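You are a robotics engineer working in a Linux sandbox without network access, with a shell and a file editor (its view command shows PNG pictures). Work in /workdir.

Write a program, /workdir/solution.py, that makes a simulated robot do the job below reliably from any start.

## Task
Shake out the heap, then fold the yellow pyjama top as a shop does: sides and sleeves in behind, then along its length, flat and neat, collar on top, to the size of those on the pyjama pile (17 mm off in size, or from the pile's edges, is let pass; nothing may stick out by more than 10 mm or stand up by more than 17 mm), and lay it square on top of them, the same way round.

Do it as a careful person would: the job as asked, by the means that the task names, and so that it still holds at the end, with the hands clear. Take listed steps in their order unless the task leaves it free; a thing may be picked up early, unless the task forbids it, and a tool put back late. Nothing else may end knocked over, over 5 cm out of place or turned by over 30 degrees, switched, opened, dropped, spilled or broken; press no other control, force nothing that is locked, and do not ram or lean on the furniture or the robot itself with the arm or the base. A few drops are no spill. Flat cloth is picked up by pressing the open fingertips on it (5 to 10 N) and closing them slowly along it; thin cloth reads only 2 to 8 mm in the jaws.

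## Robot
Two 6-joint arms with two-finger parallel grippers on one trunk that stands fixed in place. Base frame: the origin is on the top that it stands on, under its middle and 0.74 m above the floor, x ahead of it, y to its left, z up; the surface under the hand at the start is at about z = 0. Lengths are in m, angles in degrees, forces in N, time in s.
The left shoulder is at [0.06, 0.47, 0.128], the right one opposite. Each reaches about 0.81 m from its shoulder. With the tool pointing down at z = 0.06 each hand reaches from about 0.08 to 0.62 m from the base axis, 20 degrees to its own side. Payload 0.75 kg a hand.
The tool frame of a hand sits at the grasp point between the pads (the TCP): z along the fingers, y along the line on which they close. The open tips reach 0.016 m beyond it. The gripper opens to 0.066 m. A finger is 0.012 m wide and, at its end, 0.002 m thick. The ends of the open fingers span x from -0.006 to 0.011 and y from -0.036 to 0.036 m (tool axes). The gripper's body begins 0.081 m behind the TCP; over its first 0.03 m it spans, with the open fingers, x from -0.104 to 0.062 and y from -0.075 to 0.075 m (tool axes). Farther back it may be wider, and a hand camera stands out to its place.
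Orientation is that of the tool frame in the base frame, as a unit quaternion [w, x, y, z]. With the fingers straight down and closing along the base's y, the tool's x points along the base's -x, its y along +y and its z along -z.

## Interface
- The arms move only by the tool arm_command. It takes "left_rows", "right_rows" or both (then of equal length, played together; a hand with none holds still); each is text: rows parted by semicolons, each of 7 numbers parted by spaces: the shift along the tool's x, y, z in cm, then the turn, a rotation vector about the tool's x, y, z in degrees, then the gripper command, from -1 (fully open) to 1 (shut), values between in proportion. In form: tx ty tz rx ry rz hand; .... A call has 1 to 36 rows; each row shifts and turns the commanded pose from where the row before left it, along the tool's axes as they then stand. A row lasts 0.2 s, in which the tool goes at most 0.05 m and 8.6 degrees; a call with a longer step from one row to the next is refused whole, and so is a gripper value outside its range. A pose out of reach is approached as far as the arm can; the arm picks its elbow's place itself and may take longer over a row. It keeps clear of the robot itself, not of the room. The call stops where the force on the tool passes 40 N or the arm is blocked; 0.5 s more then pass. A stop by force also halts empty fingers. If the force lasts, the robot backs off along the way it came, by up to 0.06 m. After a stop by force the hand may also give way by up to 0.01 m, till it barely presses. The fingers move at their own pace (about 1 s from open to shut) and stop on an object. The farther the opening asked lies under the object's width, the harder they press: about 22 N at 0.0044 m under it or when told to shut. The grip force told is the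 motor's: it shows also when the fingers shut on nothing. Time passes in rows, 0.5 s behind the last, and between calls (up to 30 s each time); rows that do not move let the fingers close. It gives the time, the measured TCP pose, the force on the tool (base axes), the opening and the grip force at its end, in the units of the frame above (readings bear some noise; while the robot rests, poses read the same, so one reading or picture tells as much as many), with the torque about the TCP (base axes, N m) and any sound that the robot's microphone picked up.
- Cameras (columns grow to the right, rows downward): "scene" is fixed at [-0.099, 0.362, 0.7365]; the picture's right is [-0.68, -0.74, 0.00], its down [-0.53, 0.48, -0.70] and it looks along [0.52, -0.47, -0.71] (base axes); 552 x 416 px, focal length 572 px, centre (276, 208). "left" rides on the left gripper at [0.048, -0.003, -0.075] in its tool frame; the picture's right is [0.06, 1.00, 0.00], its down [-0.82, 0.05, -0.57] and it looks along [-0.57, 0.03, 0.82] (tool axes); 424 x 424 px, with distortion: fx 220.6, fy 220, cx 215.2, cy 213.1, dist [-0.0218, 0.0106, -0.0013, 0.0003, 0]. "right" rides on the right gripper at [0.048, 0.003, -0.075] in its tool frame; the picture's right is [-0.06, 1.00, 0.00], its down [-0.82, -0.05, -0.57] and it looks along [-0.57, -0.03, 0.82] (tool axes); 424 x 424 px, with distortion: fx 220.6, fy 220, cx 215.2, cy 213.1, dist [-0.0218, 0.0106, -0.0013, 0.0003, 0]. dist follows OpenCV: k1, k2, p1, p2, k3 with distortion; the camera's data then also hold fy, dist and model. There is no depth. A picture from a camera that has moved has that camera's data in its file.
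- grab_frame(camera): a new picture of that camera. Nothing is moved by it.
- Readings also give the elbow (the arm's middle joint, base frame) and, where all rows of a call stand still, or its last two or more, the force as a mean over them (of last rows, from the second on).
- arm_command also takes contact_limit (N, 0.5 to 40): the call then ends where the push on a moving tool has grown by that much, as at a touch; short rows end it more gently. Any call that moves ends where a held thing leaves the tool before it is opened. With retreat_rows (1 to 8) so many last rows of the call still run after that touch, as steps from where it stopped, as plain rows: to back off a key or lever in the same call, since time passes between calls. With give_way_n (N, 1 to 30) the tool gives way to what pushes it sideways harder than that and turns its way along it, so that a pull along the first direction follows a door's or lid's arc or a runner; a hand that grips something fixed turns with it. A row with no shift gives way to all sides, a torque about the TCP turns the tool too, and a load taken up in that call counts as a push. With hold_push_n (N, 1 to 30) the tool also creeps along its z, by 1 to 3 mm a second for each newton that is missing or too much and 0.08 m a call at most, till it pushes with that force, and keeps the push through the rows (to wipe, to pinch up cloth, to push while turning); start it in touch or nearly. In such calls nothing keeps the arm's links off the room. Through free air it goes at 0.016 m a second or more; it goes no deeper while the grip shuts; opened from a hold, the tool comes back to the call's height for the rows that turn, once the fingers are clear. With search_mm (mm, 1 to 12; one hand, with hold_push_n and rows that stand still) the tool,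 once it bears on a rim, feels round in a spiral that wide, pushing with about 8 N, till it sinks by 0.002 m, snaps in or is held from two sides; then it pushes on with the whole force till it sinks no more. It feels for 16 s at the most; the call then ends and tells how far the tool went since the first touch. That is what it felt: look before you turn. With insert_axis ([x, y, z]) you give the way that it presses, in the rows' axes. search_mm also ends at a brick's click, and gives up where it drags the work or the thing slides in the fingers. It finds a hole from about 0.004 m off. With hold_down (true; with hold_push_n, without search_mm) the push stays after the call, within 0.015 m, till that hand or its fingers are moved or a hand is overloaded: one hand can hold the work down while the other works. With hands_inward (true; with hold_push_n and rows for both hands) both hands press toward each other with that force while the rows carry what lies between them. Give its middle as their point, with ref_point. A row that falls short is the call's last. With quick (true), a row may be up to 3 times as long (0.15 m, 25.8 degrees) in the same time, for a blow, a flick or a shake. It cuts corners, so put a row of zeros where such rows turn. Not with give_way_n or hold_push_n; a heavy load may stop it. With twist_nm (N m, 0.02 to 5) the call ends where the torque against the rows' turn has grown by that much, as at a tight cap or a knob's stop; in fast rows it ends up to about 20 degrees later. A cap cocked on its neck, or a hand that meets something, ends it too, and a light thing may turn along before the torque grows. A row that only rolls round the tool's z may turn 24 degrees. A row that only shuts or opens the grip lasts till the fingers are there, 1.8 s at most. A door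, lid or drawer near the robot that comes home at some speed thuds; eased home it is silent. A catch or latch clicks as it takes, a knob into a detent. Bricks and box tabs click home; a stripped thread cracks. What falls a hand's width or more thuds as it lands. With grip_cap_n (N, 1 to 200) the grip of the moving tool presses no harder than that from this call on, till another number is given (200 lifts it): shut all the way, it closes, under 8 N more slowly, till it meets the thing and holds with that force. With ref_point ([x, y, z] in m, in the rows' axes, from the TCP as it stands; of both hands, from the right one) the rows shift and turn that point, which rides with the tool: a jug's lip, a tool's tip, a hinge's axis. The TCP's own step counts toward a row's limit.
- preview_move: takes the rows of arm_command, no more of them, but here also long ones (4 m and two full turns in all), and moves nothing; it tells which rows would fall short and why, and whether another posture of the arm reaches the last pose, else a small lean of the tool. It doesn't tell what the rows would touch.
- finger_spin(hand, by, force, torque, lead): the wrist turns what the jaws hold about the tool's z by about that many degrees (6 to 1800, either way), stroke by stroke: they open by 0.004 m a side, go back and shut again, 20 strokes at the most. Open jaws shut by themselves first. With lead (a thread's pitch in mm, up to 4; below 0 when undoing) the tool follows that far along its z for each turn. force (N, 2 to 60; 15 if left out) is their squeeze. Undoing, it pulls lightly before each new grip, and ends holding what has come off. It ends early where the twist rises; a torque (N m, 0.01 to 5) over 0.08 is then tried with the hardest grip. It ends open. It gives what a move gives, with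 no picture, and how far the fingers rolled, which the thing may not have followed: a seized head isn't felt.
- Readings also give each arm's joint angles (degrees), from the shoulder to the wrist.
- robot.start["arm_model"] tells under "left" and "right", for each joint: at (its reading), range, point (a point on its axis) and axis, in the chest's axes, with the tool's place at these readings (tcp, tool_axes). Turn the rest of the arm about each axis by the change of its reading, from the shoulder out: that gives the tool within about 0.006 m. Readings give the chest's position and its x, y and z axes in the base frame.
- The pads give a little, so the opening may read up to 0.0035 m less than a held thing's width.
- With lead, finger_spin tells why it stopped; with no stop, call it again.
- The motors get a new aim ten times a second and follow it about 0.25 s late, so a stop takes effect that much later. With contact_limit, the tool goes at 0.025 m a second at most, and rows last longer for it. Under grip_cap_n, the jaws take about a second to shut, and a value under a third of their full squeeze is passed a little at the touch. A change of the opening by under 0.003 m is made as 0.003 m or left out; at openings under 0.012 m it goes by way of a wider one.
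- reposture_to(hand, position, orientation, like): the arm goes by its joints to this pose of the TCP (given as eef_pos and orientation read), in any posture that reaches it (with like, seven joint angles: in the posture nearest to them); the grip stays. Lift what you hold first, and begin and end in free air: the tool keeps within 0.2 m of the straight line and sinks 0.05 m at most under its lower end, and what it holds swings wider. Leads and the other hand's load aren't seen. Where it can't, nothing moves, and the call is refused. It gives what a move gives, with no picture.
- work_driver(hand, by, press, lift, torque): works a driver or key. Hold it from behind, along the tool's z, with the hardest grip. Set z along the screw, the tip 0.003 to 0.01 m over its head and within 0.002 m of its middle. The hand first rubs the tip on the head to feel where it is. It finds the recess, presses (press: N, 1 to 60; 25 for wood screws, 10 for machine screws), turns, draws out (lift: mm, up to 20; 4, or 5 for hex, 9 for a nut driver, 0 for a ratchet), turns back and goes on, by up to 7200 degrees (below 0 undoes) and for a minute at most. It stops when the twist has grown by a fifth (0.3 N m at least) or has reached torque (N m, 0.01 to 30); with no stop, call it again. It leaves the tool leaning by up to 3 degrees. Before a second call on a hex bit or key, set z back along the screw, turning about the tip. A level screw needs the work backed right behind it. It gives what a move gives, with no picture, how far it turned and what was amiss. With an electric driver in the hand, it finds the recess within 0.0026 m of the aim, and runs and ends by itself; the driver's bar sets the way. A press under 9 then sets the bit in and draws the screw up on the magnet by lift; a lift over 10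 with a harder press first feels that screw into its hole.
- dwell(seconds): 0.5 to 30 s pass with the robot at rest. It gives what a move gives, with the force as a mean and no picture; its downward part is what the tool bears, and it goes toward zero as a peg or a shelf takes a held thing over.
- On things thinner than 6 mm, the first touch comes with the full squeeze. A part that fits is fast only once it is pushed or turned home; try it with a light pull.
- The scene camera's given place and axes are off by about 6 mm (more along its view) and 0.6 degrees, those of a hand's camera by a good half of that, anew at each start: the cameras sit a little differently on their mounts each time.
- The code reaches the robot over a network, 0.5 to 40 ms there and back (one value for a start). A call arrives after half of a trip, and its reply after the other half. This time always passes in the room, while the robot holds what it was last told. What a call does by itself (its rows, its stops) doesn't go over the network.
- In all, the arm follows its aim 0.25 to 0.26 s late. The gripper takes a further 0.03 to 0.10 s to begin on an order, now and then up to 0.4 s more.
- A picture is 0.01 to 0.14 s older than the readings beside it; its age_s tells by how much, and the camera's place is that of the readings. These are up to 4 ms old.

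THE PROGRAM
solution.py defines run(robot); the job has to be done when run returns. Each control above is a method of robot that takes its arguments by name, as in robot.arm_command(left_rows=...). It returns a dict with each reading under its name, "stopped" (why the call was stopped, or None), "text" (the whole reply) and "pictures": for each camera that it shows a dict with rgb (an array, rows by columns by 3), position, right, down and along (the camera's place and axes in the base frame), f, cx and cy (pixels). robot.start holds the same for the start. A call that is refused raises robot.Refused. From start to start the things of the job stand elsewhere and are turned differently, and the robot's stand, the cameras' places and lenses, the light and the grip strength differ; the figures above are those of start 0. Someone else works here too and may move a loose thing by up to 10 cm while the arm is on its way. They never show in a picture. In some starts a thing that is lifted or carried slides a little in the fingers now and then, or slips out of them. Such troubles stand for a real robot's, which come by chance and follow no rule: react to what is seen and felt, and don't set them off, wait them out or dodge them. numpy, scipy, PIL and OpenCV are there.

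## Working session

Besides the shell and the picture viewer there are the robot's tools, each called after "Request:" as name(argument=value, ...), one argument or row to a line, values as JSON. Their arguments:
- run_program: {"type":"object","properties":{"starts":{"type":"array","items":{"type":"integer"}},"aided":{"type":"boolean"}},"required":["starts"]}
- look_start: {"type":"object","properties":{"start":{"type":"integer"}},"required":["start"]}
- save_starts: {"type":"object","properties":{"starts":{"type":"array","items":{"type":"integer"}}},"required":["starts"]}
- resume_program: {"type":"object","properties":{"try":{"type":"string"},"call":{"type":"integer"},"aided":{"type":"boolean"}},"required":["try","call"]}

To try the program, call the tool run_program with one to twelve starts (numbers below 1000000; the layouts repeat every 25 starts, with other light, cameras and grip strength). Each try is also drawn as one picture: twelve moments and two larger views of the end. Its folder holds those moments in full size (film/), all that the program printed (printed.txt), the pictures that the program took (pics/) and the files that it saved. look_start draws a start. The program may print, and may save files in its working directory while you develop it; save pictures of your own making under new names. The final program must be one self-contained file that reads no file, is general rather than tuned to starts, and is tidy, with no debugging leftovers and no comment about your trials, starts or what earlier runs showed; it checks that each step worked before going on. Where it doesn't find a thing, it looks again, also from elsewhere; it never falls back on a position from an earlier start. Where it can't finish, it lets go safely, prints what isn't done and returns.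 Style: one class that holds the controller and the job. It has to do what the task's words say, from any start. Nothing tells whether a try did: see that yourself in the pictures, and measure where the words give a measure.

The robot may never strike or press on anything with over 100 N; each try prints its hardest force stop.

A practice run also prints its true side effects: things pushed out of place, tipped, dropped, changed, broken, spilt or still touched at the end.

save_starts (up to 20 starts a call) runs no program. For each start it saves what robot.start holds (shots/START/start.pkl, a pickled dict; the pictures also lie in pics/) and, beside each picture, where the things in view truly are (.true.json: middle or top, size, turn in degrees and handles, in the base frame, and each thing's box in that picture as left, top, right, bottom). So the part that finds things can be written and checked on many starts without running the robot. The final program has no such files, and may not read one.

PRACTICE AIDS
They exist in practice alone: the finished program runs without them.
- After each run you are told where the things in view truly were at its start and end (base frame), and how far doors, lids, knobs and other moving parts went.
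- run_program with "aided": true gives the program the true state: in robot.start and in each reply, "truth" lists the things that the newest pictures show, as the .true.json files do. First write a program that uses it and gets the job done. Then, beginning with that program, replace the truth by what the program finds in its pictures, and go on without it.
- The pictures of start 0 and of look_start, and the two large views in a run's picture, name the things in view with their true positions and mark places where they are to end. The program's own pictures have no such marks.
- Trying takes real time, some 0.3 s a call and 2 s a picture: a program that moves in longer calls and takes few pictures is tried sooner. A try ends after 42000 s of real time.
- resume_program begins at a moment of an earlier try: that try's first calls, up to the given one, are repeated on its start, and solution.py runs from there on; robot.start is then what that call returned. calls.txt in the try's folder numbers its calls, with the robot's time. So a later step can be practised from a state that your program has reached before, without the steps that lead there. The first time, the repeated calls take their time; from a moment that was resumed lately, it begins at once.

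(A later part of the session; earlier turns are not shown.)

```bash
cd /workdir/dev; sed -n 420,740p job.py
```

```text
        self.free_end, (place, R), top = None, self.here(hand), vec(0.44, 0.12 + 0.1 * SIDE[hand], 0.48)
        self.carry(self.shifted(0.06 * UP, [hand]), {hand: ((place + top) / 2 + 0.08 * UP, R, 0.0)}, {hand: (top, R, 0.0)})
        self.carry(*({"pace": 0.15, hand: (top + ahead * along(0), R, 0.0)} for ahead in (0.06, -0.06, 0.06, -0.06, 0.0)), quick=True)
        self.carry(*({"pace": 0.04, hand: (p, R, 0.0)} for p in (top + (0.1, 0, -0.08), vec(0.2, 0.12, 0.02))))
        self.let_go({hand: -0.025 * along(0)})
        self.check_clear(self.see_tangle())

    def check_clear(self, patch):
        if any(self.level_at(point, 0.01) for point in outline(patch)[::10]):
            raise RuntimeError("the top lies against the pile")

    def shake_open(self, patch):
        """Takes the top, however it lies, by two corners; stretches and shakes it, and lays it so that its other end falls open."""
        edge, ends = outline(patch), far_ends(patch)
        self.check_clear(patch)
        if self.free_end is not None:
            corners = [edge[np.argmax(edge @ along(self.free_end + skew)[:2])] for skew in (-45, 45)]
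            ends = corners if np.linalg.norm(corners[0] - corners[1]) > 0.14 else ends
        ends = min((dict(zip(HANDS, (vec(*end, 0) for end in order))) for order in itertools.permutations(ends)),
                   key=lambda ends: max(np.linalg.norm(ends[hand] - SHOULDER[hand]) for hand in HANDS))
        facing, span = heading_of(ends["left"] - ends["right"]) - 90, np.clip(np.linalg.norm(ends["left"] - ends["right"]) - 0.03, 0.15, 0.42)
        facing, self.free_end = wrapped(facing), None
        self.pinch({hand: (end, tip_of(patch, end[:2])) for hand, end in ends.items()}, LOOSE_PINCH,
                   {hand: (vec(0.3, 0.1 + SIDE[hand] * span / 2, 0), -facing) for hand in HANDS}, doubt=0.02)
        axes = {hand: upright(turn(UP, -facing) @ self.here(hand)[1]) for hand in HANDS}
        centre = vec(0.4, 0.08, 0.46)
        self.hang(centre, span, axes, facing)
        self.shake(centre, span, axes)
        if span < BODY_WIDTH - 0.03:
            self.move(self.pair(centre, BODY_WIDTH - 0.02, axes), contact_limit=9)
            span = np.linalg.norm(self.tips("left") - self.tips("right")) - 0.01
            self.shake(centre, span, axes)
        self.carry(*(self.pair((x, 0.09, z), span, axes, pace=0.04) for x, z in ((0.56, 0.42), (0.55, 0.36), (0.2, 0.02))))
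        self.let_go({hand: -0.025 * along(0) for hand in HANDS})
        self.free_end = 0.0

    def lay_by_hem(self, top, left_side, hem_far):
        """Hangs the top from its hem, shakes it and lays it along the table, clear of the pile."""
        half, y = top["width"] / 2 - 0.016, np.clip(self.home["outline"][:, 1].max() + 0.296, 0.045, 0.062 if hem_far else 0.1)
        span, (first, last, way) = 2 * half + 0.012, (0.097, 0.535, 1) if hem_far else (0.62, 0.18, -1)
        axes, facing, _ = self.take_end(top, left_side, half, (min(first, last), y))
        if abs(facing) > 45:
            axes = {hand: upright(axes[hand]) for hand in HANDS}
        centre = vec(0.3 if hem_far else 0.45, y, 0.47)
        self.hang(centre, span, axes, facing)
        self.shake(centre, span, axes)
        self.carry(self.pair((first, y, 0.45), span, axes, rows=7), self.pair((first, y, 0.45), span, axes, rows=3),
                   self.pair((first + way * 0.03, y, 0.4), span, axes, rows=2),
                   self.pair((last - way * 0.03, y, 0.035), span, axes, pace=0.04), self.pair((last, y, 0.008), span, axes, rows=2))
        self.let_go({hand: 0.025 * way * along(0) for hand in HANDS})
        self.free_end = 180.0 if hem_far else 0.0

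    def lay_across(self, top, left_side):
        """Puts the hem down a quarter turn round, where each hand can take the corner that the other had."""
        half = top["width"] / 2 - 0.016
        axes, facing, _ = self.take_end(top, left_side, half, (0.34, 0.1), -90.0)
        axes, span = {hand: upright(axes[hand]) for hand in HANDS}, 2 * half + 0.012
        turning = ((0.08, 0.43, -30), (0.13, 0.44, -60), (0.2, 0.42, -90), (0.17, 0.33, -90), (0.2, 0.19, -90), (0.02, 0.03, -90))
        self.carry(self.shifted(0.05 * UP), self.pair((0.36, 0.05, 0.36), span, axes, facing),
                   *(self.pair((0.34, y, z), span, axes, heading) for y, z, heading in turning),
                   self.pair((0.34, -0.01, 0.01), span, axes, -90, rows=2))
        self.let_go({hand: 0.025 * along(-90) for hand in HANDS})
        self.free_end = 90.0

    def smooth_sleeve(self, top, side):
        """Holds the body down with one hand and strokes a sleeve outward with the other, which turns back a curled cuff."""
        hand = hand_for(top, side)
        holder, level = OTHER[hand], 0.01 * UP
        start, goal, hold = spot(top, 0.345, 0.115 * side), spot(top, 0.305, 0.27 * side), spot(top, 0.345, -0.085 * side)
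        spots, openings = {hand: start, holder: hold}, {hand: 0.03, holder: 0.05}
        axes = pinch_axes({hand: (start, np.cross(UP, goal - start)), holder: (hold, along(top["heading"]))})

        def leg(places, **more):
            return {**more, **{each: (place, axes[each], openings[each]) for each, place in places.items()}}

        self.swing({each: (*reaching(each, spots[each] + 0.13 * UP, axes[each]), openings[each]) for each in HANDS})
        self.move(leg({each: spots[each] + 0.03 * UP for each in HANDS}), leg({holder: hold + 0.005 * UP, hand: start + level}, rows=2))
        self.pressed.update(HANDS)
        self.send({holder: [(*self.aim(holder), openings[holder])] * 4}, hold_push_n=12, hold_down=True,
                  insert_axis=(-axes[holder][2]).round(4).tolist())
        self.move(leg({hand: 0.35 * start + 0.65 * goal + level}, pace=0.02), leg({hand: goal + 0.02 * UP}, pace=0.01))
        self.move(leg({each: self.here(each)[0] + 0.13 * UP for each in HANDS}))

    def see_top(self, laid):
        """The top by its hem, or None if no hem shows. `laid` tells how it was last put down: "along", "across" or otherwise."""
        cloth = self.look((0.36, 0.05), 0.25, 0.002)
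        top = square_end(cloth["patch"], BODY_WIDTH, {"along": 0.22, "across": 0.07}.get(laid, 0.14), self.free_end if laid else None)
        if not top or top["fit"] < 0.8 or abs(top["width"] - BODY_WIDTH) > 0.035 or laid == "along" and top["length"] < FLAT_LENGTH - 0.03:
            return None
        return dict(top, face_up=area(cloth["white"]) > MOON_AREA,
                    curled=[side for side in (1, -1) if (side * top["local"][:, 1]).max() < SLEEVE_REACH])

    def lay_anew(self, top, laid, misses):
        """Takes the top up and lays it down in the most telling way that the hands can set about; returns how it was laid."""
        patch = self.cloth["patch"]
        ways = [(None, self.shake_open, patch), (None, self.fetch, patch)]
        if top:
            left_side = 1 if laid == "across" or top["face_up"] else -1
            facing = wrapped(top["heading"] + 90 - 90 * left_side)
            if -115 < wrapped(facing + 180) < 60:
                ways.insert(0, ("across", self.lay_across, top, -left_side))
            if abs(facing) < 115:
                ways.insert(0, ("along", self.lay_by_hem, top, left_side, abs(top["heading"]) < 135))
        for way in ways[min(max(0, misses - 1), len(ways) - 1):]:
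            try:
                way[1](*way[2:])
                return way[0]
            except RuntimeError:
                if self.cloth is None or way is ways[-1]:
                    raise

    def lay_flat(self):
        """Lays the top by its hem, one way and the other, until it lies flat, front down, with its collar toward the robot."""
        laid, misses = None, 0
        for _ in range(14):
            try:
                top = self.see_top(laid)
                if top and laid == "along" and top["curled"]:
                    for side in top["curled"]:
                        self.smooth_sleeve(top, side)
                    top = self.see_top(laid)
                if top and laid == "along" and ready_to_fold(top):
                    return top
                laid, misses = self.lay_anew(top, laid, misses), 0
            except RuntimeError as trouble:
                print(f"While {self.undone}, {trouble}.")
                laid, misses = None, misses + 1
                self.put_down()
        raise RuntimeError("the top does not come to lie flat")

    # ---- Folding.

    def fold_point(self, top, side, start, goal, rise, level):
        """Pinches the edge at (length, aside) on one side, and lays that point of the edge at the goal."""
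        hand, inward = hand_for(top, side), -side * along(top["heading"] + 90)
        self.park(*HANDS)
        depth = self.pinch({hand: (spot(top, start[0], side * start[1]), inward)})[hand]
        place, R = self.here(hand)
        self.carry(*({"pace": 0.035, hand: (p, R, 0.0)} for p in arch(place, spot(top, goal[0], side * (goal[1] + depth), level), rise)))
        self.let_go({hand: 0.02 * inward}, 0.028)

    def see_sides(self, top):
        return seen_from(top, outline(self.look(spot(top, 0.21, 0), 0.22, 0.004)["patch"]))

    def fold_sides(self, top):
        """Folds the sides in over the back, first at the hem and then by the sleeves."""
        width = self.home["width"]
        for side in (1, -1):
            goal = 0.025, width - HEM_ALLOWANCE - top["width"] / 2
            self.persist(lambda: self.see_sides(top),
                         lambda local: self.fold_point(top, side, (0.025, breadth(local, side, 0.025)), goal, 0.068, 0.012))
        for side, level, allowance in zip((1, -1), (0.016, 0.022), SLEEVE_ALLOWANCES):
            goal, rise = (CUFF_LENGTH, width - allowance - CUFF_REACH), 0.85 * (CUFF_REACH - width / 2 - EDGE_PINCH.depth)
            self.persist(lambda: self.see_sides(top), lambda local: self.fold_point(top, side, cuff_of(local, side), goal, rise, level))

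    def see_strip(self, top):
        strip = square_end(self.look(spot(top, 0.21, 0), 0.2, 0.009)["patch"], self.home["width"], 0.3, top["heading"])
        if not strip or strip["length"] < FLAT_LENGTH - 0.01 or not straight(strip, self.home["width"], 0.08):
            raise RuntimeError("the sides have not come to lie straight")
        return strip

    def fold_length(self, strip):
        """Lays the hem over toward the shoulders, midway between the sides there."""
        lower_half = strip["length"] - self.home["length"] - EXTRA_LENGTH
        (middle, width), there = cross_section(strip["local"], 0.03), cross_section(strip["local"], 2 * lower_half - 0.03)[0]
        half = width / 2 - HEM_INSET
        depths = self.take_end(dict(strip, middle=spot(strip, 0.0, middle)), -1, half, spot(strip, 0.38, 0))[2]
        arches = {hand: arch(self.here(hand)[0], spot(strip, 2 * lower_half - depths[hand] - 0.002, there - SIDE[hand] * half, 0.022), 0.135)
                  for hand in HANDS}
        self.carry(*({"pace": 0.04, **{hand: (p, self.here(hand)[1], 0.0) for hand, p in zip(arches, places)}} for places in zip(*arches.values())))
        self.let_go({hand: 0.01 * along(strip["heading"]) for hand in HANDS}, 0.03)

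    def see_pack(self, strip):
        """The folded top by its fold, and how far from that its hem lies."""
        patch = self.look(spot(strip, 0.32, 0), 0.11, 0.014)["patch"]
        pack = square_end(patch, self.home["width"], 0.17, strip["heading"])
        if not pack or abs(pack["length"] - self.home["length"] - EXTRA_LENGTH + 0.008) > 0.02 or not straight(pack, self.home["width"], 0.06):
            raise RuntimeError("the top has not come to the pile's size")
        return dict(pack, hem=strip["length"] - pack["length"] - FOLD_ALLOWANCE, hem_width=cross_section(strip["local"], 0.03)[1],
                    outline=outline(patch))

    # ---- Laying it on the pile.

    def lay_on_pile(self, pack):
        """Lifts the folded top by all the layers of its open end, which turns its front up, and lays it on the pile from the fold on."""
        pile, length = self.pile, pack["hem"] - 0.028
        middle, width = cross_section(pack["local"], length + 0.01)
        inner = min(pack["hem_width"], width - 0.012) / 2 - 0.024
        skew = np.clip(math.degrees(math.asin(min(1.0, (width / 2 + 0.007 - inner) / 0.059))), 38, 54)
        inward = {hand: along(pack["heading"] + 180 - SIDE[hand] * skew) for hand in HANDS}
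        grasps = {hand: (spot(pack, length, middle - SIDE[hand] * inner) - CORNER_PINCH.depth * inward[hand], inward[hand]) for hand in HANDS}
        self.pinch(grasps, CORNER_PINCH, {hand: (spot(pile, 0.05, 0.075 * SIDE[hand]), pile["heading"] - heading_of(grasps[hand][1]))
                                          for hand in HANDS})
        held = {hand: seen_from(pack, self.tips(hand)) - (0, middle) for hand in HANDS}
        axes = {hand: turn(UP, -heading_of(grasps[hand][1])) @ upright(self.here(hand)[1]) for hand in HANDS}
        hang = np.mean([held[hand][0] for hand in HANDS])

        def leg(frame, ahead, high, twist=0.0, **more):
            return {"pace": 0.03, **more, **{hand: (spot(frame, ahead + held[hand][0] - hang, TAUT * SIDE[hand] - held[hand][1], high),
                                                    turn(UP, frame["heading"] + SIDE[hand] * twist) @ axes[hand], 0.0) for hand in HANDS}}

        lift = {"middle": spot(pack, hang, middle), "heading": pack["heading"] + 180}
        self.carry(self.shifted(0.04 * UP + 0.005 * along(lift["heading"])), leg(lift, 0.25 * hang, 0.65 * hang + 0.02, -skew / 2),
                   leg(lift, 0.7 * hang, hang + PILE_TOP + 0.04))
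        fold = pack["length"] - SHORTENING - 1.5 * pile["length"]
        landing, last, skew = fold - LANDING, fold + hang, UNTWIST * skew
        over = leg(pile, landing - 0.005, PILE_TOP + hang + 0.03)
        self.carry(over, dict(over, rows=3))
        self.carry(leg(pile, landing + 0.005, PILE_TOP + hang - 0.005),
                   *(leg(pile, landing + share * (last - landing), PILE_TOP + LAY_LEVEL + high * hang, share * skew)
                     for share, high in ((0.55, 0.58), (0.92, 0.12), (1, 0))),
                   leg(pile, last, PILE_TOP + LAY_LEVEL, skew, rows=2))
        self.let_go({hand: BRUSH * along(pile["heading"] + SIDE[hand] * skew) for hand in HANDS}, 0.032, 0.008)
        self.free_end = pile["heading"]

    def look_over_edges(self, pile):
        """Pictures from right above each edge of the pile, which show truly what overhangs it at whatever height."""
        self.park("left")
        corners = vec(-1, 1, 1, 1, 1, -1, -1, -1).reshape(4, 2) * (pile["length"] / 2, pile["width"] / 2)
        cells, pictures = seen_from(pile, plan_points(0.0)) / np.abs(corners[0]), []
        for a, b in zip(corners, np.roll(corners, 1, axis=0)):
            edge = np.linspace(spot(pile, *a, PILE_TOP + 0.015), spot(pile, *b, PILE_TOP + 0.015), 9)
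            points = np.vstack([edge + 0.02 * along(heading) for heading in (0, 90, 180, 270)])
            picture, = self.view_from({"right": overhead_pose("right", edge.mean(0) + 0.25 * UP, points)})
            picture["trust"] = 1 + 30 * (cells @ np.sign((a + b).round(6)) >= np.abs(cells).max(2)).astype(np.uint8)
            pictures.append(self.placed(picture))
        return pictures

    def see_stack(self):
        """The outline of the top on the pile, as seen from the pile's middle; notes where the pile shows that it has shifted."""
        pictures = self.look_over_edges(self.pile)
        bare = largest_patch(plan(pictures, PILE_TOP - 0.002)[0][..., 1] > 0.5)
        if bare.any():
            shift = np.maximum(0.0, overhangs(self.pile, seen_from(self.pile, outline(bare))) - 0.003) @ (1, -1)
            self.pile = dict(self.pile, middle=spot(self.pile, *shift))
        self.cloth = cloth_in(pictures, PILE_TOP + 0.016)
        if area(self.cloth["white"]) < MOON_AREA:
            raise RuntimeError("the top's front does not show")
        return seen_from(self.pile, outline(self.cloth["patch"]))

    def draw_out(self, local):
        """Draws the upper half by the shoulders toward the pile's end, which rolls the fold in by less, until both ends lie alike."""
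        pile, ahead = self.pile, along(self.pile["heading"])
        (middle, tips), (collar, fold) = collar_tips(local), overhangs(pile, local)[0]
        way = spot(pile, (fold - collar) / 1.6, -middle) - pile["middle"]
        if np.linalg.norm(way) < 0.007:
            return
        if not TOP_LAYER_PINCH.sweep:
            way -= TOP_LAYER_PINCH.opening / 2 * ahead
        self.park("right")
        self.pinch({hand: (spot(pile, *tips[hand]), -ahead) for hand in HANDS}, TOP_LAYER_PINCH, level=PILE_TOP + 0.006)
        arches = {hand: arch(self.tips(hand), vec(*(self.tips(hand) + way)[:2], PILE_TOP + 0.016), DRAW_RISE) for hand in HANDS}
        self.carry(*({hand: (p, self.here(hand)[1], 0.0) for hand, p in zip(arches, places)} for places in zip(*arches.values())))
        self.let_go({hand: 0.022 * ahead for hand in HANDS}, 0.03, 0.012)

    def pat(self):
        """Pats the top flat with the open fingertips."""
        self.park("right")
        for length in PATS:
            spots = {hand: spot(self.pile, length, 0.058 * SIDE[hand], PILE_TOP) for hand in HANDS}
            axes = pinch_axes({hand: (place, along(self.pile["heading"])) for hand, place in spots.items()})
            self.swing({hand: (*reaching(hand, place + 0.1 * UP, axes[hand]), 0.055) for hand, place in spots.items()})
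            self.move(*({"rows": 3, **{hand: (place + high * UP, axes[hand], 0.055) for hand, place in spots.items()}}
                        for high in (0.045, 0.013, 0.013, 0.1)))

    def true_up(self):
        """Draws and pats the top on the pile until it lies square with it and is of its size."""
        for _ in range(3):
            self.persist(self.see_stack, self.draw_out)
            self.pat()
            fault = fault_of(self.pile, self.see_stack())
            if not fault:
                return
        raise RuntimeError(fault)

    # ---- The job.

    def fold_and_stack(self):
        self.undone = "laying the top flat"
        top = self.lay_flat()
        self.undone = "folding the top"
        self.fold_sides(top)
        strip = self.persist(lambda: self.see_strip(top), self.fold_length)
        pack = self.see_pack(strip)
        self.undone = "laying the top on the pile"
        expected, self.pile = self.pile, self.find_pile(self.pile)
        if not near(self.pile, expected):
            self.home = self.pile
        self.bring_pile(slid(self.pile, way_into_reach(self.pile, pack["outline"][::5])), self.find_pile)
        self.persist(lambda: self.see_pack(strip), self.lay_on_pile)
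        self.true_up()

    def work(self):
        pictures = self.take_bearings()
        self.home = self.pile = self.find_pile(pile_in(pictures))
        self.persist(lambda: self.see_heap(pictures), self.spread_heap)
        for attempt in range(ATTEMPTS):
            try:
                self.fold_and_stack()
                break
            except RuntimeError as trouble:
                if attempt == ATTEMPTS - 1:
                    raise
                print(f"While {self.undone}, {trouble}: shaking it out anew.")
                self.put_down()
                self.persist(self.see_tangle, self.fetch)
                self.pile = self.find_pile(self.pile)
                self.bring_pile(self.home, self.find_pile)
        self.undone = "sliding the pile back to its place"
        self.bring_pile(self.home, self.find_stack)
        self.park(*HANDS)

    def give_up(self):
        """Lets go of the top, puts the pile back and takes the hands clear, each as far as it can be done."""
        for step in (self.put_down, lambda: self.pile and self.bring_pile(self.home, lambda expected: expected), lambda: self.park(*HANDS)):
            with contextlib.suppress(RuntimeError, self.robot.Refused):
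                step()
```

```bash
cd /workdir/dev; cat core_head.py core_cam.py
```

```text
"""Shakes out a crumpled pyjama top, folds it as a shop does and lays it on the pile."""
import collections
import contextlib
import itertools
import math

import cv2
import numpy as np
from scipy.ndimage import map_coordinates
from scipy.optimize import least_squares
from scipy.spatial.transform import Rotation

cv2.setNumThreads(1)

HANDS = ("left", "right")
SIDE, OTHER = {"left": 1.0, "right": -1.0}, {"left": "right", "right": "left"}
UP = np.array([0.0, 0.0, 1.0])

# The arms: link lengths, the kink of the upper arm, joint ranges.
SHOULDER = {"left": np.array([0.06, 0.47, 0.128]), "right": np.array([0.06, -0.47, 0.128])}
UPPER_ARM, FOREARM, WRIST, KINK = 0.3059, 0.30, 0.20, 11.31
JOINT_LOW = np.array([-175.0, -104.0, 2.0, -175.0, 8.0, -175.0])
JOINT_HIGH = np.array([175.0, 70.0, 178.0, 175.0, 126.0, 175.0])
JOINT_SIGN = {"left": np.array([-1, 1, 1, -1, 1, -1]), "right": np.ones(6)}
TIP, FULL_OPENING, PRESS, MOST_ROLL = 0.016, 0.066, 7.0, 164.0
# Boxes (x, y and z ranges in tool axes) that enclose fingers, rail, camera mount and wrist.
GRIPPER = np.array([[(-0.012, 0.012), (-0.04, 0.04), (-0.08, 0.0)],
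                    [(-0.035, 0.062), (-0.075, 0.075), (-0.112, -0.078)],
                    [(-0.125, 0.03), (-0.035, 0.035), (-0.17, -0.08)],
                    [(-0.04, 0.04), (-0.04, 0.04), (-0.24, -0.11)]])
GRIPPER_POINTS = np.vstack([np.stack(np.meshgrid(*(np.linspace(*r, n) for r, n in zip(box, (4, 4, 3)))), -1).reshape(-1, 3)
                            for box in GRIPPER])

CAMERA_AT, CAMERA_AXES = np.array([0.048, 0.0, -0.075]), np.array([(0, -0.82, -0.57), (1, 0, 0), (0, -0.57, 0.82)])

# The workplace: walls ahead and on the left, the camera mast at the origin.
WALL_X, WALL_Y, ELBOW_LIMIT, MAST_RADIUS, FOOT_RADIUS = 0.735, 0.60, 0.515, 0.06, 0.115
PILE_TOP, RIM = 0.042, 0.012  # The rounded rim of a folded top does not show in its top's colour.

# The top, laid flat: the width of its body, its least length, and the least reach of an uncurled sleeve from its middle.
BODY_WIDTH, FLAT_LENGTH, SLEEVE_REACH = 0.325, 0.42, 0.224
MOON_AREA = 0.0015  # So much white shows only where the front lies up.
CUFF_REACH, CUFF_LENGTH, HEM_INSET = 0.247, 0.317, 0.02
# Folds come out wider than they are aimed, and the front shorter once it lies on top of the other layers.
HEM_ALLOWANCE, SLEEVE_ALLOWANCES, FOLD_ALLOWANCE = 0.012, (0.016, 0.022), 0.014
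EXTRA_LENGTH, SHORTENING = 0.018, 0.025

# Ways to pinch: how far within the edge the inner fingertip presses, the opening, the tilt,
# and whether the outer finger sweeps the cloth to the inner one.
Pinch = collections.namedtuple("Pinch", "depth opening tilt sweep")
CUFF_PINCH, EDGE_PINCH, CORNER_PINCH = Pinch(0.019, 0.038, 0, False), Pinch(0.026, 0.04, 4, True), Pinch(0.04, 0.064, 22, True)
LOOSE_PINCH, TOP_LAYER_PINCH = Pinch(0.032, 0.046, 6, True), Pinch(0.05, 0.04, 0, True)
UNTWIST, TAUT, LANDING, BRUSH, LAY_LEVEL = 0.75, 0.008, 0.008, 0.04, 0.016
ATTEMPTS, LEEWAY, EVEN = 5, 0.015, 0.04
DRAW_RISE, PATS = 0.02, (-0.06, 0.015)

# The plan view of the table: rows run along x, columns along y.
CELL, PLAN_CORNER, PLAN_SHAPE = 0.002, np.array([-0.04, -0.60]), (388, 600)


def vec(*values):
    return np.array(values, float)


def unit(v):
    return np.asarray(v, float) / (np.linalg.norm(v) + 1e-12)


def heading_of(v):
    return math.degrees(math.atan2(v[1], v[0]))


def along(heading):
    return vec(math.cos(math.radians(heading)), math.sin(math.radians(heading)), 0.0)


def wrapped(degrees):
    return (degrees + 180.0) % 360.0 - 180.0


def turn(axis, degrees):
    return cv2.Rodrigues(unit(axis) * math.radians(degrees))[0]


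def rotvec(R):
    return Rotation.from_matrix(R).as_rotvec()


def tool_axes(yaw, lean=0.0, toward=None):
    """Fingers down, closing across `yaw`, then leant so that they point toward a heading."""
    down = turn(UP, yaw) @ np.diag([-1.0, 1.0, -1.0])
    return turn(along((yaw if toward is None else toward) - 90.0), lean) @ down


def outward(hand, p):
    """Heading from the hand's shoulder to a point."""
    return heading_of(np.asarray(p)[:2] - SHOULDER[hand][:2])


def forward_kinematics(hand, q):
    """TCP, tool axes, and a point and the direction of every joint's axis."""
    ahead, across = along(q[0]), along(q[0] + 90.0)
    upper, fore = math.radians(q[1] + KINK), math.radians(q[1] + q[2])
    elbow = SHOULDER[hand] + UPPER_ARM * (math.sin(upper) * ahead + math.cos(upper) * UP)
    forearm = math.sin(fore) * ahead + math.cos(fore) * UP
    wrist = elbow + FOREARM * forearm
    rolled = tool_axes(q[0], 180.0 - q[1] - q[2]) @ turn(UP, q[3])
    R = rolled @ turn((0, 1, 0), q[4]) @ turn(UP, q[5])
    points = np.array([SHOULDER[hand], SHOULDER[hand], elbow, wrist, wrist, wrist])
    return wrist + WRIST * R[:, 2], R, points, np.array([UP, across, across, forearm, rolled[:, 1], R[:, 2]])


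def inverse_kinematics(hand, p, R):
    """Joint angles for a pose; where the arm is too short, those of the stretched arm."""
    w = p - WRIST * R[:, 2] - SHOULDER[hand]
    d = np.clip(np.linalg.norm(w), 0.05, UPPER_ARM + FOREARM - 1e-6)
    upper = math.degrees(math.atan2(math.hypot(w[0], w[1]), w[2])
                         - math.acos((UPPER_ARM ** 2 + d * d - FOREARM ** 2) / (2 * UPPER_ARM * d)))
    bend = 180.0 - math.degrees(math.acos((UPPER_ARM ** 2 + FOREARM ** 2 - d * d) / (2 * UPPER_ARM * FOREARM)))
    M = tool_axes(heading_of(w), 180.0 - upper - bend).T @ R
    wrist = np.degrees([math.atan2(M[1, 2], M[0, 2]), math.acos(np.clip(M[2, 2], -1, 1)), math.atan2(M[2, 1], -M[2, 0])])
    return vec(heading_of(w), upper - KINK, bend + KINK, *wrist)


def elbow_y(hand, q):
    return SHOULDER[hand][1] + UPPER_ARM * math.sin(math.radians(q[1] + KINK)) * math.sin(math.radians(q[0]))


def off_the_wall(hand, q):
    """Joint angles with the upper arm brought forward until the elbow clears the wall."""
    while elbow_y(hand, q) > ELBOW_LIMIT and q[1] < -KINK:
        q = q + (0, 1, -1, 0, 0, 0)
    return q


def feasible(hand, p, R, margin=1.0):
    """Whether the arm reaches the pose with room at its joints, clear of walls, mast and table."""
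    q = inverse_kinematics(hand, p, R)
    if q[2] < KINK + 12 + 8 * margin or abs(q[3]) > 120:
        return False
    if np.any(q < JOINT_LOW + 4 + 3 * margin) or np.any(q > JOINT_HIGH - 4 - 3 * margin):
        return False
    if elbow_y(hand, q) > ELBOW_LIMIT - 0.008 * margin:
        return False
    body = GRIPPER_POINTS @ R.T + p
    low = body[body[:, 2] < 0.16]
    return (body[:, 0].max() < WALL_X - 0.015 and body[:, 1].max() < WALL_Y - 0.02 and body[48:, 2].min() > 0.012
            and np.all(np.hypot(low[:, 0], low[:, 1]) > np.interp(low[:, 2], (0.03, 0.085, 0.1), (MAST_RADIUS, 0.048, 0.025)))
            and np.all(np.linalg.norm(low[:, :2] - SHOULDER[hand][:2], axis=1) > FOOT_RADIUS))


def leant_into_reach(hand, p, R, margin=1.0, roll=None):
    """The orientation nearest to R, leaning along the arm, in which the hand reaches p; the wrist goes on from `roll`."""
    axis = along(outward(hand, p) - 90.0)
    for lean in sorted(range(-60, 101, 2), key=abs):
        leant = turn(axis, lean) @ R
        wanted = inverse_kinematics(hand, p, leant)[5]
        wanted = wanted if roll is None else roll + wrapped(wanted - roll)
        leant = leant @ turn(UP, np.clip(wanted, -MOST_ROLL, MOST_ROLL) - wanted)
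        if feasible(hand, p, leant, margin):
            return leant
    raise RuntimeError(f"the {hand} hand cannot reach {np.round(p, 2)}")


def clearance(pose_a, pose_b):
    """Distance between two grippers."""
    nearest = np.inf
    for (p, R), (q, S) in ((pose_a, pose_b), (pose_b, pose_a)):
        local = ((GRIPPER_POINTS @ R.T + p - q) @ S)[:, None]
        outside = np.maximum(0.0, np.maximum(GRIPPER[:, :, 0] - local, local - GRIPPER[:, :, 1]))
        nearest = min(nearest, np.linalg.norm(outside, axis=2).min())
    return nearest


def between(pose_a, pose_b, share):
    return (pose_a[0] + share * (pose_b[0] - pose_a[0]),
            pose_a[1] @ cv2.Rodrigues(share * rotvec(pose_a[1].T @ pose_b[1]))[0])


def rows_between(pose_a, pose_b, pace, degrees):
    return max(1, math.ceil(np.linalg.norm(pose_b[0] - pose_a[0]) / pace),
               math.ceil(np.degrees(np.linalg.norm(rotvec(pose_a[1].T @ pose_b[1]))) / degrees))


def reaching(hand, tips, R, roll=None):
    """The TCP pose that puts the fingertips at a point, leaning from R no more than the arm needs."""
    for _ in range(2):
        R = leant_into_reach(hand, tips - TIP * R[:, 2], R, roll=roll)
    return tips - TIP * R[:, 2], R


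def pinch_axes(spots, depth=0.0, tilt=0.0, goals=None):
    """For each hand's (spot, direction of closing), the least leaning axes that keep the hands apart.

    The hands can go on by `depth` that way, and tilt so that the rear fingertip is the lower.
    With goals, (place, turn about the vertical), the wrists keep room to get there.
    """
    choices = []
    for hand, (place, closing) in spots.items():
        options = []
        for quarter, skew, lean in itertools.product((-90, 90), (0, -10, 10, -20, 20, -35, 35), range(-50, 51, 5)):
            heading = heading_of(closing) + skew
            R = turn(along(heading - 90), tilt) @ tool_axes(heading + quarter, lean)
            p = place - TIP * R[:, 2]
            if all(feasible(hand, p + shift, R) for shift in (0.0, depth * along(heading), 0.05 * UP)):
                roll, crowded = inverse_kinematics(hand, p, R)[5], False
                if goals:
                    (goal, twist), other = goals[hand], goals[OTHER[hand]][0]
                    roll = max(abs(roll), abs(roll - twist + outward(hand, goal) - outward(hand, p)))
                    crowded = np.linalg.norm(other - goal) < 0.2 and along(heading + quarter + twist) @ (other - goal) > 0
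                options.append((abs(lean) + 1.3 * abs(skew) + 0.2 * abs(roll) + 2 * max(0, abs(roll) - 155) + 60 * crowded, p, R))
        choices.append(options)
    for choice in sorted(itertools.product(*choices), key=lambda choice: sum(option[0] for option in choice))[:4000]:
        if len(choice) == 1 or clearance(choice[0][1:], choice[1][1:]) > 0.03:
            return {hand: option[2] for hand, option in zip(spots, choice)}
    raise RuntimeError("the cloth lies where the hands cannot pinch it")


def upright(R):
    """The axes with the fingers straight down that close in the same direction as R."""
    return tool_axes(heading_of(R[:, 1]) - 90.0)


def turn_to(direction, heading):
    """The least turn about the vertical that lays a direction along a heading, either way round."""
    return turn(UP, wrapped(2 * (heading - heading_of(direction))) / 2)


def looking_at(hand, p, target, tilt=6.0, roll=0.0):
    """Tool axes that point the fingers from p at a target, rolled about them and tilted back."""
    z = unit(target - p)
    x = -along(outward(hand, p))
    x = unit(x - z * (x @ z))
    return np.stack([x, np.cross(z, x), z], 1) @ turn(UP, roll) @ turn((0, 1, 0), tilt)


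def view_pose(hand, p, target):
    """A pose at or near p from which the hand's camera has a target in its free view."""
    for _ in range(60):
        R = looking_at(hand, p, target)
        if feasible(hand, p, R):
            return p, R
        p = p + 0.01 * unit(vec(0.16, 0.34 * SIDE[hand], 0.3) - p)
    raise RuntimeError(f"the {hand} hand cannot look at {np.round(target, 2)}")


def overhead_pose(hand, eye, points):
    """A pose with the hand's camera at the eye, or as near as the arm reaches, and most of the points clear of the fingers."""
    for _ in range(30):
        options, heading = [], outward(hand, eye)
        for roll, lean in itertools.product(range(-150, 151, 30), range(-20, 41, 10)):
            R = tool_axes(heading + roll, lean, heading)
            right, down, ahead = ((points - eye) @ R @ CAMERA_AXES).T
            free = (np.maximum(abs(right), abs(down)) < 0.88 * ahead) & ((down < -0.34 * ahead) | (abs(right) < 0.18 * ahead))
            if feasible(hand, eye - R @ CAMERA_AT, R):
                options.append((0.001 * abs(roll) - free.mean(), eye - R @ CAMERA_AT, R))
        if options:
            return min(options, key=lambda option: option[0])[1:]
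        eye = eye + 0.01 * unit(vec(0.3, 0.3 * SIDE[hand], 0.22) - eye)
    raise RuntimeError(f"the {hand} hand cannot look down from {np.round(eye, 2)}")


def bearing_views(hand, skip, count=13):
    """Poses that look at the table from places, tilts and rolls which differ widely."""
    poses = []
    for k in itertools.count(500 * skip):
        ahead, aside, high, tilt, roll = (0.5 + k * np.sqrt([2, 3, 5, 7, 11])) % 1
        target = vec(0.3, 0.04, 0.03) if hand == "left" or len(poses) % 2 else vec(0.38, -0.3, 0.0)
        p = vec(0.18 + 0.36 * ahead, SIDE[hand] * (0.42 * aside - 0.05), 0.2 + 0.22 * high)
        R = looking_at(hand, p, target, 25 * tilt - 3, 160 * roll - 80)
        if R[2, 2] < -0.6 and feasible(hand, p, R, 2):
            poses.append((roll, (p, R)))
        if len(poses) == count:
            return [pose for _, pose in sorted(poses, key=lambda item: item[0])]


def camera_axes(picture):
    u, _, v = np.linalg.svd(np.stack([picture["right"], picture["down"], picture["along"]], 1))
    return u @ v


def lens(picture):
    K = np.array([[picture["f"], 0, picture["cx"]], [0, picture.get("fy", picture["f"]), picture["cy"]], [0, 0, 1]], float)
    return K, np.asarray(picture.get("dist", np.zeros(5)), float)


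def sight_rays(picture, pixels):
    """Unit directions, in the camera's axes, of pixels."""
    flat = cv2.undistortPoints(np.asarray(pixels, float).reshape(-1, 1, 2), *lens(picture)).reshape(-1, 2)
    rays = np.c_[flat, np.ones(len(flat))]
    return rays / np.linalg.norm(rays, axis=1, keepdims=True)


def finger_mask(picture):
    """The pixels that the open fingers hide in a hand camera's picture."""
    mask = np.zeros(picture["rgb"].shape[:2], np.uint8)
    if "dist" in picture:
        cv2.fillPoly(mask, [np.array([(160, 150), (0, 188), (0, 424), (80, 424), (165, 195)]),
                            np.array([(278, 150), (424, 188), (424, 424), (345, 424), (275, 195)])], 1)
    return mask


def features(picture):
    """Sight rays and descriptors of the picture's distinct spots, the black robot left out."""
    rgb = picture["rgb"]
    value = cv2.GaussianBlur(rgb.max(2), (0, 0), 2)
    hidden = cv2.dilate((value < 0.42 * np.median(value)).astype(np.uint8), np.ones((7, 7), np.uint8)) | finger_mask(picture)
    spots, described = cv2.SIFT_create(700, contrastThreshold=0.012).detectAndCompute(
        cv2.cvtColor(rgb, cv2.COLOR_RGB2GRAY), 255 * (1 - hidden))
    if len(spots) < 2:
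        return np.zeros((0, 3)), np.zeros((0, 128), np.float32)
    return sight_rays(picture, [s.pt for s in spots]), np.sqrt(described / (described.sum(1, keepdims=True) + 1e-9))


def corrected_camera(picture, errors):
    """Place and axes of a camera, given the errors of its mount and of its arm's joint readings."""
    position, axes = np.asarray(picture["position"], float), picture["axes"]
    mount_turn = cv2.Rodrigues(errors[6:9])[0]
    if picture["camera"] == "scene":
        return position + errors[9:], mount_turn @ axes
    p, R = forward_kinematics(picture["camera"], picture["joints"])[:2]
    q, S = forward_kinematics(picture["camera"], picture["joints"] + np.degrees(errors[:6]))[:2]
    return q + S @ (R.T @ (position - p) + errors[9:]), S @ mount_turn @ R.T @ axes


def calibrate(pictures):
    """Errors of joints and mounts that make the sight rays to matching spots meet; and the rays that do, per camera."""
    found = [features(picture) for picture in pictures]
    matcher, pairs = cv2.BFMatcher(), []
    for i, (rays_i, described_i) in enumerate(found):
        for j, (rays_j, described_j) in enumerate(found[:i]):
            if min(len(rays_i), len(rays_j)) < 2 or np.linalg.norm(pictures[i]["position"] - pictures[j]["position"]) < 0.02:
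                continue
            good = [m for m, second in matcher.knnMatch(described_i, described_j, k=2) if m.distance < 0.78 * second.distance]
            if len(good) >= 6:
                pairs += [(i, j, *rays_i[m.queryIdx], *rays_j[m.trainIdx]) for m in good]
    if not pairs:
        raise RuntimeError("the cameras show nothing to take their bearings from")
    pairs = np.array(pairs)
    first, second = pairs[:, 0].astype(int), pairs[:, 1].astype(int)
    cameras = HANDS + ("scene",)
    owner = np.array([cameras.index(picture["camera"]) for picture in pictures])
    arm_spread = [0.02, 0.01, 0.01] + [0.06] * 3 + [0.005] * 3 + [0.003] * 3
    spread = np.array(arm_spread * 2 + [1e-6] * 6 + [0.008] * 3 + [0.006] * 3)

    def misses(x):
        placed = [corrected_camera(picture, x.reshape(3, 12)[k]) for picture, k in zip(pictures, owner)]
        positions, axes = np.array([c[0] for c in placed]), np.array([c[1] for c in placed])
        a = np.einsum("nij,nj->ni", axes[first], pairs[:, 2:5])
        b = np.einsum("nij,nj->ni", axes[second], pairs[:, 5:8])
        base = positions[first] - positions[second]
        normal_a, normal_b = np.cross(base, a), np.cross(base, b)
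        return (a * normal_b).sum(1) / np.sqrt((normal_a ** 2).sum(1) + (normal_b ** 2).sum(1) + 1e-12)

    x = np.zeros(len(spread))
    for scale in [0.06] * 3 + [0.03] * 3 + [0.012] * 3 + [0.006] * 3 + [0.003] * 5:
        miss = misses(x)
        weight = 0.3 / scale ** 2 / (1 + (miss / scale) ** 2) ** 2
        slopes = np.stack([(misses(x + 1e-6 * step) - miss) / 1e-6 for step in np.eye(len(x))], 1)
        x -= np.linalg.solve(slopes.T @ (slopes * weight[:, None]) + np.diag(spread ** -2.0),
                             slopes.T @ (weight * miss) + x / spread ** 2)
    meet = np.abs(misses(x)) < 0.004
    support = {camera: int(np.sum(meet & ((owner[first] == k) | (owner[second] == k)))) for k, camera in enumerate(cameras)}
    return dict(zip(cameras, x.reshape(3, 12))), support
```

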